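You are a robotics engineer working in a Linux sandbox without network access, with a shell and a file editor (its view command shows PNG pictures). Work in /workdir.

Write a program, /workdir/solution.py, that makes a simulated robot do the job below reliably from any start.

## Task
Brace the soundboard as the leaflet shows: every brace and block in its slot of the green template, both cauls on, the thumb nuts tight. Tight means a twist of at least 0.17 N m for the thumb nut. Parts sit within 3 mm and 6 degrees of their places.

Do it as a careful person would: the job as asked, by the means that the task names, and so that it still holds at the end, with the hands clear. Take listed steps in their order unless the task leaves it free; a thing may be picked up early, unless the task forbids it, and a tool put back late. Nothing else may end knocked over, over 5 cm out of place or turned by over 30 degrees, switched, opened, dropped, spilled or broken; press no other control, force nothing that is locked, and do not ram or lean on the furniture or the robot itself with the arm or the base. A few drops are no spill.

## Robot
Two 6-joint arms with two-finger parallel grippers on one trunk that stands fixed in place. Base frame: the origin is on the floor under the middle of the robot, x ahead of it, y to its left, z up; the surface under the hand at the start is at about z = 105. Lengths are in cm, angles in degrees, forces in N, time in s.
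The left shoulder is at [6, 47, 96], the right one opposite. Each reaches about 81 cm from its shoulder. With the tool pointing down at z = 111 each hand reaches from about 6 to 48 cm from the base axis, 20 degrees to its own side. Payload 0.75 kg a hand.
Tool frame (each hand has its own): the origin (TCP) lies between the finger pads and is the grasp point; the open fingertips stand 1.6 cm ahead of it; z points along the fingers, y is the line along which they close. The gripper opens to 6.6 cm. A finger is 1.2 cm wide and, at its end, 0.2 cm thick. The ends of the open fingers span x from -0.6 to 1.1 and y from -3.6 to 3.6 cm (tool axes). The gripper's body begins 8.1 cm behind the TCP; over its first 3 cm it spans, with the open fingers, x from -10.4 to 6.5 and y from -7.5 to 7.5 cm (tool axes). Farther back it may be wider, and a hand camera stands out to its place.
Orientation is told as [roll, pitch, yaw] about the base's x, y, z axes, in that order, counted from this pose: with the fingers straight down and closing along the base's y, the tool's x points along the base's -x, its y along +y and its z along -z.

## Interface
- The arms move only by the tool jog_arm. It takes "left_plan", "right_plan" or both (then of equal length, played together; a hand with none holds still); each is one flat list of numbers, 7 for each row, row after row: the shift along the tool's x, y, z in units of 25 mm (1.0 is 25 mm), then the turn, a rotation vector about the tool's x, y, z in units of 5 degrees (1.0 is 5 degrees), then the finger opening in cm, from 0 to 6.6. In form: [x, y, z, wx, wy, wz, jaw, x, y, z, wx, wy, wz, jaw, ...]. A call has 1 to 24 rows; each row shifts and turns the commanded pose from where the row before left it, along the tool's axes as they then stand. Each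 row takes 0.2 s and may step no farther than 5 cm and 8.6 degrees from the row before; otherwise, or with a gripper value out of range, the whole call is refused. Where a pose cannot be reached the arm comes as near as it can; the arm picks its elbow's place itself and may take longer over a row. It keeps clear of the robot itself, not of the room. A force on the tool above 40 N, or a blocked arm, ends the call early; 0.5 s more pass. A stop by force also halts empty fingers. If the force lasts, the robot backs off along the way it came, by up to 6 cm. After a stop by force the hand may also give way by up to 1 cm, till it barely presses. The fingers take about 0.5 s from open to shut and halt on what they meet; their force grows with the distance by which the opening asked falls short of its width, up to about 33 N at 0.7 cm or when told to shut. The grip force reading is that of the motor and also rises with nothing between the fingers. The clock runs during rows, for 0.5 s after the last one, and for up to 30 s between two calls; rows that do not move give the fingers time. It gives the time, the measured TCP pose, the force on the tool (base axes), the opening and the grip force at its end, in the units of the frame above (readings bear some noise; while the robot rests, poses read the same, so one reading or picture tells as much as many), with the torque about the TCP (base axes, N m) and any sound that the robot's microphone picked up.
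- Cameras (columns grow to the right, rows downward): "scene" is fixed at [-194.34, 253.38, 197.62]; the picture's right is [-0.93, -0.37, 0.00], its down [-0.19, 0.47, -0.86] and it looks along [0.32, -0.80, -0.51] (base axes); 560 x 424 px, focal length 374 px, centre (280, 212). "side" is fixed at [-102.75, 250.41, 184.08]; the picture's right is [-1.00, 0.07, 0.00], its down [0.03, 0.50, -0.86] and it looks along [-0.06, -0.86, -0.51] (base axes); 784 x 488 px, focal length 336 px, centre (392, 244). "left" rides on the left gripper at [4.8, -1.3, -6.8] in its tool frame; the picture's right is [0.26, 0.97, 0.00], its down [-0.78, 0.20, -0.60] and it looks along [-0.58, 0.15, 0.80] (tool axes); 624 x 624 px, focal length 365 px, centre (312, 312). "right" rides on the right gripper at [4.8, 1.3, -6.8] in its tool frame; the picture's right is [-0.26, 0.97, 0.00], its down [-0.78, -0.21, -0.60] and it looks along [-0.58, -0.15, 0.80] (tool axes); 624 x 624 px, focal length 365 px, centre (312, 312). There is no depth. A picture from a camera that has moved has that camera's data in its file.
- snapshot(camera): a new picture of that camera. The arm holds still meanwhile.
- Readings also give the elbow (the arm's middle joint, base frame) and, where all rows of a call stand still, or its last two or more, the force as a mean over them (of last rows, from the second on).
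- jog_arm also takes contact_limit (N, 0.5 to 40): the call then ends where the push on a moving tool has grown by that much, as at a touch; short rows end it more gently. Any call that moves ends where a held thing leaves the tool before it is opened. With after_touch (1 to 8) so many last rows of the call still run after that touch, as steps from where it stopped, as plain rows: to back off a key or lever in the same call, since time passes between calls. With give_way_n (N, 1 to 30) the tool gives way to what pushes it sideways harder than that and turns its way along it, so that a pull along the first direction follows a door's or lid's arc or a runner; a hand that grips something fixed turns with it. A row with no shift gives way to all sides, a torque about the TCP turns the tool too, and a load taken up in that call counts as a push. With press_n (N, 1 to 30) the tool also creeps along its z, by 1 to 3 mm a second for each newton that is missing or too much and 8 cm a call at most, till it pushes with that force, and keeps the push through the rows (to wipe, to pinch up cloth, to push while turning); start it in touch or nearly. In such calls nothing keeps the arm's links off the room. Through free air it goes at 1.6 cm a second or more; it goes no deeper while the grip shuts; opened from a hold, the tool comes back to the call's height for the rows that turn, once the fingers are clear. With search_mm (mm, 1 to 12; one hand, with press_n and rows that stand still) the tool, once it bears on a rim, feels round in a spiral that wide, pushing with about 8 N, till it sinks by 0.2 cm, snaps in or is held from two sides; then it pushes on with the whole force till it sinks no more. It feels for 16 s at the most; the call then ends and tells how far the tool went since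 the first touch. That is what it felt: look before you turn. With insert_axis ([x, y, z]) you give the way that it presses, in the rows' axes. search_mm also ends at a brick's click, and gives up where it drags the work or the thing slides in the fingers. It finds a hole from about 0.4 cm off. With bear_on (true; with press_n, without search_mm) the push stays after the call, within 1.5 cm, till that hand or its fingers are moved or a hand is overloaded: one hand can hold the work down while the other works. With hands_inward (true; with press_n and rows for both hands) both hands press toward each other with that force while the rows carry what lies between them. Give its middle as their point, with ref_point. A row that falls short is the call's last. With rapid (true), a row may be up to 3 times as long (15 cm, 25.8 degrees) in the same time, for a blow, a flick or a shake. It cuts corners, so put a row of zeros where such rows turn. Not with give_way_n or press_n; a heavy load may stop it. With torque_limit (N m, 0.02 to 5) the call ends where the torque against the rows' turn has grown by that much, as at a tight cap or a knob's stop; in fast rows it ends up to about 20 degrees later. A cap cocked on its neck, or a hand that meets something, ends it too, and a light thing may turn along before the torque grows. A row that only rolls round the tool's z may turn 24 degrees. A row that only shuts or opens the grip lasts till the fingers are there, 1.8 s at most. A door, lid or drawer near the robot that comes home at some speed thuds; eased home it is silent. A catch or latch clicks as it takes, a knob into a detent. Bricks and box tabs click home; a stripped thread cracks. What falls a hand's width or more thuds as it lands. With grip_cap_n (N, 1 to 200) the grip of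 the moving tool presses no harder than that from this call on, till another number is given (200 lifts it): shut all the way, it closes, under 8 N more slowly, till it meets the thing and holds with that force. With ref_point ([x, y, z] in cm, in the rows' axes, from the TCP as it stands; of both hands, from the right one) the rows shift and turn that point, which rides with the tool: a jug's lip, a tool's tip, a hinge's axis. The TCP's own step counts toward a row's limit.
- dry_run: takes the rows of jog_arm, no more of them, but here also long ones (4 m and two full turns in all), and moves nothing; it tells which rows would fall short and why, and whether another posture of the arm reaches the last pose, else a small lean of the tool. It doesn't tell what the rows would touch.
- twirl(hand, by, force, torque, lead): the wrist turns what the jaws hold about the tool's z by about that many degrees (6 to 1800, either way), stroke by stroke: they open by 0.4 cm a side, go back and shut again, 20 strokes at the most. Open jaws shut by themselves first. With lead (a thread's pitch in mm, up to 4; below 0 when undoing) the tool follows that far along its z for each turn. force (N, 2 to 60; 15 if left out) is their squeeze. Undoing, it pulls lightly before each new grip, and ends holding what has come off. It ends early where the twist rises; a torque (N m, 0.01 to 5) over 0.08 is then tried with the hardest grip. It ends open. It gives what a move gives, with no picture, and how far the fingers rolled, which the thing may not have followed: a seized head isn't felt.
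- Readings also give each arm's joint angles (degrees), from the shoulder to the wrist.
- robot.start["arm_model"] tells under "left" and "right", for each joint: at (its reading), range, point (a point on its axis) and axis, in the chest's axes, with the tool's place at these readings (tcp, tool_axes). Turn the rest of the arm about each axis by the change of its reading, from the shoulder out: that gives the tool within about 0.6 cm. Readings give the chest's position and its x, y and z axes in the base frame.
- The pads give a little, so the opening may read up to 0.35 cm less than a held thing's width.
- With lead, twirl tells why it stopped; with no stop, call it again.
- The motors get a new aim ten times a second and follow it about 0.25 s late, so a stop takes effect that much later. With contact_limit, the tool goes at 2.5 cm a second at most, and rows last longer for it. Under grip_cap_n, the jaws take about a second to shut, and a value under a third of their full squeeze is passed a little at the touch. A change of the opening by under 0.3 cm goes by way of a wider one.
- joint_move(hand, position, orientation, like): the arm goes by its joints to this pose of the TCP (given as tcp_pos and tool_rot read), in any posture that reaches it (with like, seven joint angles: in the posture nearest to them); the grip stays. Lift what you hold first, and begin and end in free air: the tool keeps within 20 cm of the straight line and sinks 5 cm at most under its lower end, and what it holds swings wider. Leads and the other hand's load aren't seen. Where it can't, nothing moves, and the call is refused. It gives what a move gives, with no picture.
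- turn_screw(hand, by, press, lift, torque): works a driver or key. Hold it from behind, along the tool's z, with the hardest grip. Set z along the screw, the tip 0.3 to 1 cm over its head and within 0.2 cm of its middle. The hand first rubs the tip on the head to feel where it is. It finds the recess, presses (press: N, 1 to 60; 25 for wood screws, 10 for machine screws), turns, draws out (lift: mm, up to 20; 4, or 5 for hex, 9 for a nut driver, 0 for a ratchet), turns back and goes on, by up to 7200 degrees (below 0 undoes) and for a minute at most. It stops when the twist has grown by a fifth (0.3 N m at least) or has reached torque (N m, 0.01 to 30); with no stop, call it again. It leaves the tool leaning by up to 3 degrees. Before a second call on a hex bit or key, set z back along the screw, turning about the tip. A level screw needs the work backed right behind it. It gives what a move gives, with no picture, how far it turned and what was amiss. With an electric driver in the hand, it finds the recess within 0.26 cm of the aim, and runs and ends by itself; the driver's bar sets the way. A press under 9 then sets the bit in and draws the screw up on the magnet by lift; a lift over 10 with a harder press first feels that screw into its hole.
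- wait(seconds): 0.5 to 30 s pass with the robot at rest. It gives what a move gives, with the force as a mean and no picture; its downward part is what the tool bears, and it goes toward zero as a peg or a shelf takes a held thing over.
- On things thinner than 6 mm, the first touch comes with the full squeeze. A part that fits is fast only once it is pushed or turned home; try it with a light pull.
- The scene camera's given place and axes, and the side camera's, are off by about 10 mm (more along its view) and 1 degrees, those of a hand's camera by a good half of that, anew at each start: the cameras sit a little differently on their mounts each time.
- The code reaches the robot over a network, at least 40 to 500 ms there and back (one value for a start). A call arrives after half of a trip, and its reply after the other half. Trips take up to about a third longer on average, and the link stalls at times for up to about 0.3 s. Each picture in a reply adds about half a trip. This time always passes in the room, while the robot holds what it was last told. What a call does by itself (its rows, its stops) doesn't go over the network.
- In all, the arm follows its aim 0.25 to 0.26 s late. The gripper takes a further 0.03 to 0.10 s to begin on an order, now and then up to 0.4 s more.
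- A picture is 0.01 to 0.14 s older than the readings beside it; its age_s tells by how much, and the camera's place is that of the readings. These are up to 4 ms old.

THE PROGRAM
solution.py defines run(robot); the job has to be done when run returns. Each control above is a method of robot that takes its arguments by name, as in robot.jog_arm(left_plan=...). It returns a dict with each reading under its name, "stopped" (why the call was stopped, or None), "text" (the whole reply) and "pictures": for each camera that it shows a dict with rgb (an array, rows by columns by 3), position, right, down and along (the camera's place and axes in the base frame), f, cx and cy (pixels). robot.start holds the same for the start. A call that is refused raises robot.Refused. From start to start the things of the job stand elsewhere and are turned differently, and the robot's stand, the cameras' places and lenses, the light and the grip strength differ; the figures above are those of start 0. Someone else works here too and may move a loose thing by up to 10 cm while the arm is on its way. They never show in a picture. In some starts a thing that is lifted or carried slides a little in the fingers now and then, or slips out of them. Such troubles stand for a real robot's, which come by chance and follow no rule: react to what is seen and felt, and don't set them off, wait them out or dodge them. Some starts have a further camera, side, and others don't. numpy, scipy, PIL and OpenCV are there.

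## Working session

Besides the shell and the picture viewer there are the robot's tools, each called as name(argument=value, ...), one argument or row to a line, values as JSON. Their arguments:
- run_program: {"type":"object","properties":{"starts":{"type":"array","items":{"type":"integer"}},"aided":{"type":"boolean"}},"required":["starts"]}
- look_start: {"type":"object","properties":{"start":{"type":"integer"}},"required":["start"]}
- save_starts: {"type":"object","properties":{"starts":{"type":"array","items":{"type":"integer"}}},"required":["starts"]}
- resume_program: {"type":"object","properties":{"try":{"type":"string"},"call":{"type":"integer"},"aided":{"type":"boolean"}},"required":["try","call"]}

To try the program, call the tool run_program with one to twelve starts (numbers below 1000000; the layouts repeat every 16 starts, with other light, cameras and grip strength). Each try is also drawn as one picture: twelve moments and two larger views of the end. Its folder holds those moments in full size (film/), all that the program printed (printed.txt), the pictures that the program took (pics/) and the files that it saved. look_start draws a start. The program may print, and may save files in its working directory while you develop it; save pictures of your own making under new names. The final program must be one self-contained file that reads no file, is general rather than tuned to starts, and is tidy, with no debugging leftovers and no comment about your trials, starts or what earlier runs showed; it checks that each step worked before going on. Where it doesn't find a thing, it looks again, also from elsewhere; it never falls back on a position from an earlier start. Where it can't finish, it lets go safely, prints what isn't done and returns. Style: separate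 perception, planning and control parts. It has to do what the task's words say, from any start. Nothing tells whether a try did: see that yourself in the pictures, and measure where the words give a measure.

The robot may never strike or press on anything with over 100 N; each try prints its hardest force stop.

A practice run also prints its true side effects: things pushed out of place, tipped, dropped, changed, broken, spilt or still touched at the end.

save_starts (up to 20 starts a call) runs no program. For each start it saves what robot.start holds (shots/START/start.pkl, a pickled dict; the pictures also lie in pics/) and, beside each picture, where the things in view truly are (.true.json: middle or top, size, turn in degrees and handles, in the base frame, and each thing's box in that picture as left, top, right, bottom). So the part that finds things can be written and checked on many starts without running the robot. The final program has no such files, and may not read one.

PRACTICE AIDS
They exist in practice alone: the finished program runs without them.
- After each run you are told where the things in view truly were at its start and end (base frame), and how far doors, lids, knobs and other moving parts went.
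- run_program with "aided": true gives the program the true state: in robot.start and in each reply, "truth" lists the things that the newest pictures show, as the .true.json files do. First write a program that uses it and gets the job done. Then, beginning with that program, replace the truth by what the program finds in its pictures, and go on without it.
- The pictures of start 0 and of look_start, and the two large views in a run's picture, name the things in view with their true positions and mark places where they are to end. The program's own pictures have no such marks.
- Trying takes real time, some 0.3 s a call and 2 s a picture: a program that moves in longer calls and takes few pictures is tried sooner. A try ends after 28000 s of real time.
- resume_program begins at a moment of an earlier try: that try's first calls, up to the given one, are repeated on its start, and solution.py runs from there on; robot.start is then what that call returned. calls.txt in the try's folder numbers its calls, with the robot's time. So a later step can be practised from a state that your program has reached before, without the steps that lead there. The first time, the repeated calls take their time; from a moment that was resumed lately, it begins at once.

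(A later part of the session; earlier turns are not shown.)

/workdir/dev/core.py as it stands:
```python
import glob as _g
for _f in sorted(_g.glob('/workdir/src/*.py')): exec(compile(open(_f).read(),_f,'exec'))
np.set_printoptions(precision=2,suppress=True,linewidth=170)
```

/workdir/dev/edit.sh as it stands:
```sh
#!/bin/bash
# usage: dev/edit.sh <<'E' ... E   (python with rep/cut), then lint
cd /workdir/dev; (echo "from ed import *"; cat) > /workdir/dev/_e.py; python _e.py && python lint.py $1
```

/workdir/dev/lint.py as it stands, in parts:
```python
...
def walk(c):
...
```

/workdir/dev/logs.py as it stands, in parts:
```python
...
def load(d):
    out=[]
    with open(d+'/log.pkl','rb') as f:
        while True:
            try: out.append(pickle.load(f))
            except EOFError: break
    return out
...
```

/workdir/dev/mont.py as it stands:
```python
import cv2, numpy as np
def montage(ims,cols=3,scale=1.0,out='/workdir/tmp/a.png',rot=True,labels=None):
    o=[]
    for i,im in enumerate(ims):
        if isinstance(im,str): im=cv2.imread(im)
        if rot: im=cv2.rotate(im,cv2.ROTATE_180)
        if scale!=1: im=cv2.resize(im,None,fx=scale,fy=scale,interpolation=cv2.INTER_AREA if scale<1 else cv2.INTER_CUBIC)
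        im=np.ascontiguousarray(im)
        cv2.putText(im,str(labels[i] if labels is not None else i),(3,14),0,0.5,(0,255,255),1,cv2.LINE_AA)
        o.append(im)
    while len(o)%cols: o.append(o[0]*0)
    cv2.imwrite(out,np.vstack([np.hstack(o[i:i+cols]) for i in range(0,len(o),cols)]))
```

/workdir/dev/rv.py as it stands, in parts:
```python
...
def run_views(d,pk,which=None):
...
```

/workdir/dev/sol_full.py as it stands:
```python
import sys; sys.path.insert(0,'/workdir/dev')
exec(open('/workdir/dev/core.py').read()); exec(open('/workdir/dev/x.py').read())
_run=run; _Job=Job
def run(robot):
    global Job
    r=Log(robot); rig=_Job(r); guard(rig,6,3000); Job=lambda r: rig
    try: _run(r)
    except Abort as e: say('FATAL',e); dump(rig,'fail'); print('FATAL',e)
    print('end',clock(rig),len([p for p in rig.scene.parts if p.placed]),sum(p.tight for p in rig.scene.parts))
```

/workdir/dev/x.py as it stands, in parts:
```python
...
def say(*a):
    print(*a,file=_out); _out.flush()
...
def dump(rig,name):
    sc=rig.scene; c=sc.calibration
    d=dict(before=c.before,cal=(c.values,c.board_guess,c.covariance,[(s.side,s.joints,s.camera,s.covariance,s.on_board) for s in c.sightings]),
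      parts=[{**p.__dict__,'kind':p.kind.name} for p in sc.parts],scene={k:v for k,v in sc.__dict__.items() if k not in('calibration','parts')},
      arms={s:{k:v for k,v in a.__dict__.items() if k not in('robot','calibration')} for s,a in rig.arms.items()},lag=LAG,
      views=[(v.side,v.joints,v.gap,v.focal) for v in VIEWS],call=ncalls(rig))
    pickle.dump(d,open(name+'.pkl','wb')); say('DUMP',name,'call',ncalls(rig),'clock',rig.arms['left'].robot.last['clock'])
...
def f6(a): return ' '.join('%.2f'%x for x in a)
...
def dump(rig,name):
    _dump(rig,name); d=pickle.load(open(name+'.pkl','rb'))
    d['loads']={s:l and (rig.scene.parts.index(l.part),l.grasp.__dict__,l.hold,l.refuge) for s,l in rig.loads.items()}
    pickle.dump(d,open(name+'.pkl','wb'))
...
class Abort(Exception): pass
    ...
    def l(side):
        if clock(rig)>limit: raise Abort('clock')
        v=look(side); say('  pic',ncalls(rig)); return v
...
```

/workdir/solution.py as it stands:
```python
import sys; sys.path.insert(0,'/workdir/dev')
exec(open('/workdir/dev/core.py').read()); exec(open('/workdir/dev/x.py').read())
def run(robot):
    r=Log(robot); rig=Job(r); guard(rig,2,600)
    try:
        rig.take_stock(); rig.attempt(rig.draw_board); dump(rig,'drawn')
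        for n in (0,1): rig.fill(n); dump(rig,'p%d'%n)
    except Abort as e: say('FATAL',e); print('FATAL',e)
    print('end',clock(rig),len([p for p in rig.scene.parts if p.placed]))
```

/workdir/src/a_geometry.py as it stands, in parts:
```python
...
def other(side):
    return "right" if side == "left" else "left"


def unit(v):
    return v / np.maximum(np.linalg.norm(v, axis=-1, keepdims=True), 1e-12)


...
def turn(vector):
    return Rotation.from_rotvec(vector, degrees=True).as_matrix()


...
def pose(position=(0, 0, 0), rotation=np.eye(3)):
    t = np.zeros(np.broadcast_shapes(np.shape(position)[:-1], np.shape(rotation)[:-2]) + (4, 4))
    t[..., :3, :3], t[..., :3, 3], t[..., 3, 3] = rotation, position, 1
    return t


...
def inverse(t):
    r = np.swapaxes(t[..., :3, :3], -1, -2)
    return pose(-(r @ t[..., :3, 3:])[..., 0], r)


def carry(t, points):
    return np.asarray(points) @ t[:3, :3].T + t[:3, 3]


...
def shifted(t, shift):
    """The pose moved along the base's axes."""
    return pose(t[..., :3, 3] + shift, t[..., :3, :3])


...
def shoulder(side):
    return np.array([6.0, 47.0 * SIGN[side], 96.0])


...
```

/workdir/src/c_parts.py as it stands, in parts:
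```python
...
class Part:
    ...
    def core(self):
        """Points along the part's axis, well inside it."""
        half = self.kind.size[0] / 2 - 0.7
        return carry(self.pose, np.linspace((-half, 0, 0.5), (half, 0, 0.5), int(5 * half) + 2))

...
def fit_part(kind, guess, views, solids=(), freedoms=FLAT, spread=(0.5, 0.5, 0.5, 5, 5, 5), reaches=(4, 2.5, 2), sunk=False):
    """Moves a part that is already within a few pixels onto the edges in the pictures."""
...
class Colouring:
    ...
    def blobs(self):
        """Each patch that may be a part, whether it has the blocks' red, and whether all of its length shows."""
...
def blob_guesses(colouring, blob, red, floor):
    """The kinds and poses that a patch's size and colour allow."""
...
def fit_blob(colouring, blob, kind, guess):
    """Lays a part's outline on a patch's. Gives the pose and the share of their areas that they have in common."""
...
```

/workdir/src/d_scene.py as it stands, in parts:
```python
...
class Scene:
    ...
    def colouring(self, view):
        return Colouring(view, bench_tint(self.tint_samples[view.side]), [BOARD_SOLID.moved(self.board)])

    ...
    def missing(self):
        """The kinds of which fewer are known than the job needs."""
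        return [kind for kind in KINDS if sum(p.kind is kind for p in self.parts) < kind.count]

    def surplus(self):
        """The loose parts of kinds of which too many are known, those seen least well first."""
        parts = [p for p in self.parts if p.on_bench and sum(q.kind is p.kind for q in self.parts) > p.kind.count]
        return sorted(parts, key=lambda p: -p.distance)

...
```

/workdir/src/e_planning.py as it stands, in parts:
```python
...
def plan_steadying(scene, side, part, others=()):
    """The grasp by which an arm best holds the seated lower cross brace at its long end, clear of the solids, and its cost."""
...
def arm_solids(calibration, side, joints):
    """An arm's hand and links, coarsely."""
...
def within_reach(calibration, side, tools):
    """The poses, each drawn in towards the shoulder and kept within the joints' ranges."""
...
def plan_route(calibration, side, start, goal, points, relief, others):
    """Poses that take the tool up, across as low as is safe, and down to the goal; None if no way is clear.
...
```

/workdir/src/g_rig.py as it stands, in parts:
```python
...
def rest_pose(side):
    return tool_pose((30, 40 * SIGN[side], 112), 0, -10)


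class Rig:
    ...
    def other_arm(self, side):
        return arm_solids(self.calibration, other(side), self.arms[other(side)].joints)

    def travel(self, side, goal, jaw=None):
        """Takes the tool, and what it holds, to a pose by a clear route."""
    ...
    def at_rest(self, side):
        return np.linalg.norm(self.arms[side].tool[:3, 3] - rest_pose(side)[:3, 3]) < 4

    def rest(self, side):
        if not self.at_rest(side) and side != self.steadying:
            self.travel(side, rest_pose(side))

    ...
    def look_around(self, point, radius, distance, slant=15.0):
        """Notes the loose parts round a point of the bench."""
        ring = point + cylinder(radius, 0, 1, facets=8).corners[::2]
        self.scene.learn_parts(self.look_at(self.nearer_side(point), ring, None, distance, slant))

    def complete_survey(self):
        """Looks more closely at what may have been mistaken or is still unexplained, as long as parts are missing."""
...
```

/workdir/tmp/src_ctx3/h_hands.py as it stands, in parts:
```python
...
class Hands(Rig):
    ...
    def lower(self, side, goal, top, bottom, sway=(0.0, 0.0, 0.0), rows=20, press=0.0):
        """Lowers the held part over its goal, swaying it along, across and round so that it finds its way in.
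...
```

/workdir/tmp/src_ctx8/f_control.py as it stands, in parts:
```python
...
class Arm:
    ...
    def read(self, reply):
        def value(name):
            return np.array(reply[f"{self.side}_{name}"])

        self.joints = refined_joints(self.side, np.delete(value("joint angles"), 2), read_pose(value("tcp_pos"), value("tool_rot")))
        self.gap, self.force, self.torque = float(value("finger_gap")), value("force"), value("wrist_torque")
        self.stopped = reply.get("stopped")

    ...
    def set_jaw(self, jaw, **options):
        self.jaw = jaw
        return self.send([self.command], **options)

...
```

```bash
cd /workdir; dev/edit.sh <<'E'
rep('i','''        helper = min(SIDES, key=lambda side: plan_steadying(self.scene, side, lower)[1])
''','''        helper = min(SIDES, key=lambda side: shoulder(side) @ lower.pose[:3, 0])
''')
rep('h','''arm_solids(self.calibration, other(side), joints))[0]''','''arm_solids(self.calibration, other(side), joints))''')
rep('e','''def plan_steadying(scene, side, part, others=()):
    """The grasp by which an arm best holds the seated lower cross brace at its long end, clear of the solids, and its cost."""''','''def plan_steadying(scene, side, part, others):
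    """The grasp by which an arm best holds the seated lower cross brace at its long end, clear of the other arm."""''')
rep('e','for s in others] or [9], axis=0)','for s in others], axis=0)')
rep('e','''            return END_GRASPS[n], costs[n]
    return None, np.inf
''','''            return END_GRASPS[n]
    return None
''')
rep('e','''def plan_looks(scene''','''def plan_detour(calibration, side, start, goal, *surroundings):
    """The same by way of a pose nearer to the shoulder, where there is more room to turn."""
    for end, back in itertools.product((start, goal), (10, 20)):
        inward = unit((shoulder(side) - end[:3, 3]) * (1, 1, 0))
        via = within_reach(calibration, side, shifted(end, back * inward + UP * max(0, 96 - end[2, 3])))
        legs = [plan_route(calibration, side, a, b, *surroundings) for a, b in ((start, via), (via, goal))]
        if all(legs):
            return legs[0] + legs[1]
    return None


def plan_looks(scene''')
rep('g','''            route = plan_route(self.calibration, side, arm.tool, goal, points, relief, self.other_arm(side))
        if route is None:
''','''            return self.travel(side, goal, jaw)
        route = route or plan_detour(self.calibration, side, arm.tool, goal, points, relief, self.other_arm(side))
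        if route is None:
''')
rep('g','''        if route is None and not self.at_rest(other(side)):
            self.rest(other(side))
            return self.travel(side, goal, jaw)
''','''        if route is None and make_room:
            self.rest(other(side))
            route = plan_route(self.calibration, side, arm.tool, goal, points, relief, self.other_arm(side))
''')
rep('g','def travel(self, side, goal, jaw=None):','def travel(self, side, goal, jaw=None, make_room=True):')
rep('g','self.travel(side, rest_pose(side))','self.travel(side, rest_pose(side), make_room=False)')
cut('g','    def complete_survey(self):','            patches = [p for','''    def complete_survey(self):
        """Looks more closely at what may have been mistaken or is still unexplained, as long as parts are missing."""
        visited, checked = [], []
        for _ in range(16):
            doubtful = next((p for p in self.scene.surplus() if p not in checked), None)
            if doubtful:
                checked.append(doubtful)
                self.look_around(doubtful.pose[:3, 3], doubtful.kind.size[0] / 2 + 2, max(20, 1.3 * doubtful.kind.size[0]))
                continue
''')
rep('g','''            if not patches:
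                break
''','''            if not patches or not self.scene.missing():
                break
''')
E
cp dev/sol_full.py solution.py; (timeout 570 python dev/mock.py 1 | tail -3| cut -c1-300) & (timeout 570 python dev/mock.py 3 | tail -2 | cut -c1-300); wait; grep -h "carry\|berth.*\[\|SETB\|screw" tmp/mock1/notes.txt | cut -c1-150
```

```text
ok
end 1730.4 19 4
mock 3 213s real clock 1730 unplaced [] nuts [2201, 2199, 2202, 2199] board [-3.3  0.1] []
The soundboard is braced.
end 2427.7 19 4
mock 1 295s real clock 2428 unplaced [] nuts [2202, 2202, 2200, 2201] board [-2.1 -0.7] []
 carry lower cross brace 45.68 27.09 80.80 l(u0 l5) t 72.3
 carry lower cross brace 61.69 42.99 80.80 l(u-2 l20) t 128.8
 carry upper cross brace 73.65 35.64 80.80 l(u0 l30)>r(u6 l40) t 165.9
 carry upper cross brace 47.68 7.11 83.50 r(u6 l40) t 191.8
 carry long tone bar 79.37 56.41 80.65 l(u-3 l40) t 256.1
 carry short tone bar 74.97 43.67 80.65 l(u-2 l30) t 295.8
 carry shoulder bar 56.57 45.09 80.80 l(u2 l10)>r(u-3 l30) t 328.4
 carry shoulder bar 49.15 3.98 83.50 r(u-3 l30) t 352.9
 carry finger brace 64.06 59.32 80.65 l(u0 l45) t 396.3
 carry finger brace 51.86 49.40 80.65 l(u0 l5)>r(u0 l40) t 432.3
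 carry finger brace 47.68 9.91 83.35 r(u0 l40) t 458.2
 carry short brace 61.48 51.51 80.65 l(u0 l45) t 495.0
 carry short brace 57.56 59.49 80.65 l(u0 l5) t 530.4
 berth 9 [59.81 39.71  0.  ]
 carry short brace 62.85 -29.50 80.65 r(u0 l20)>l(u0 l35) t 700.6
 carry short brace 48.54 -5.05 80.65 l(u0 l35) t 725.3
 carry short brace 50.44 -46.88 80.65 r(u0 l25)>l(u0 l30) t 762.7
 carry short brace 48.51 -4.91 80.65 l(u0 l30) t 788.2
 carry neck block 62.52 -43.01 83.00 r(u0 l25)>l(u0 l25) t 828.6
 carry neck block 48.93 0.39 83.00 l(u0 l25) t 856.7
 carry tail block 52.68 -34.90 83.25 r(u0 l25)>l(u0 l25) t 896.1
 carry tail block 48.91 0.35 83.25 l(u0 l25) t 923.0
 carry caul 65.54 -19.22 80.70 r(u-2 l25)>l(u2 l30) t 990.8
 carry caul 48.74 -5.43 80.70 l(u2 l30) t 1016.9
 carry caul 64.01 -24.67 80.70 r(u-2 l15)>l(u3 l30) t 1059.8
 carry caul 48.78 -5.30 80.70 l(u3 l30) t 1085.3
 carry thumb nut 61.29 -36.68 80.70 r(u0 l25)>l(u-0 l20) t 1130.1
 carry thumb nut 48.77 0.75 80.70 l(u-0 l20) t 1154.8
 screw 15 left 280 lean 0 t 1182.7
 carry thumb nut 57.07 -30.10 80.70 r(u-0 l15)>l(u-0 l30) t 1291.2
 carry thumb nut 48.73 -5.15 80.70 l(u-0 l30) t 1315.1
 screw 17 left 280 lean 0 t 1341.8
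 carry thumb nut 75.67 -41.48 80.70 r(u-0 l35)>l(u-0 l35) t 1449.1
 carry thumb nut 48.35 -4.85 80.70 l(u-0 l35) t 1474.0
 screw 16 left 90 lean 45 t 1502.1
 berth 18 [ 59.37 -20.84   0.  ]
 carry thumb nut 79.37 -31.79 80.70 r(u-0 l55) t 1705.9
 carry thumb nut 78.62 -46.93 80.70 r(u-0 l40) t 2092.4
 screw 18 right 100 lean 30 t 2119.5
 screw 15 right 280 lean 0 t 2301.8
 screw 17 right 280 lean 0 t 2316.6
```

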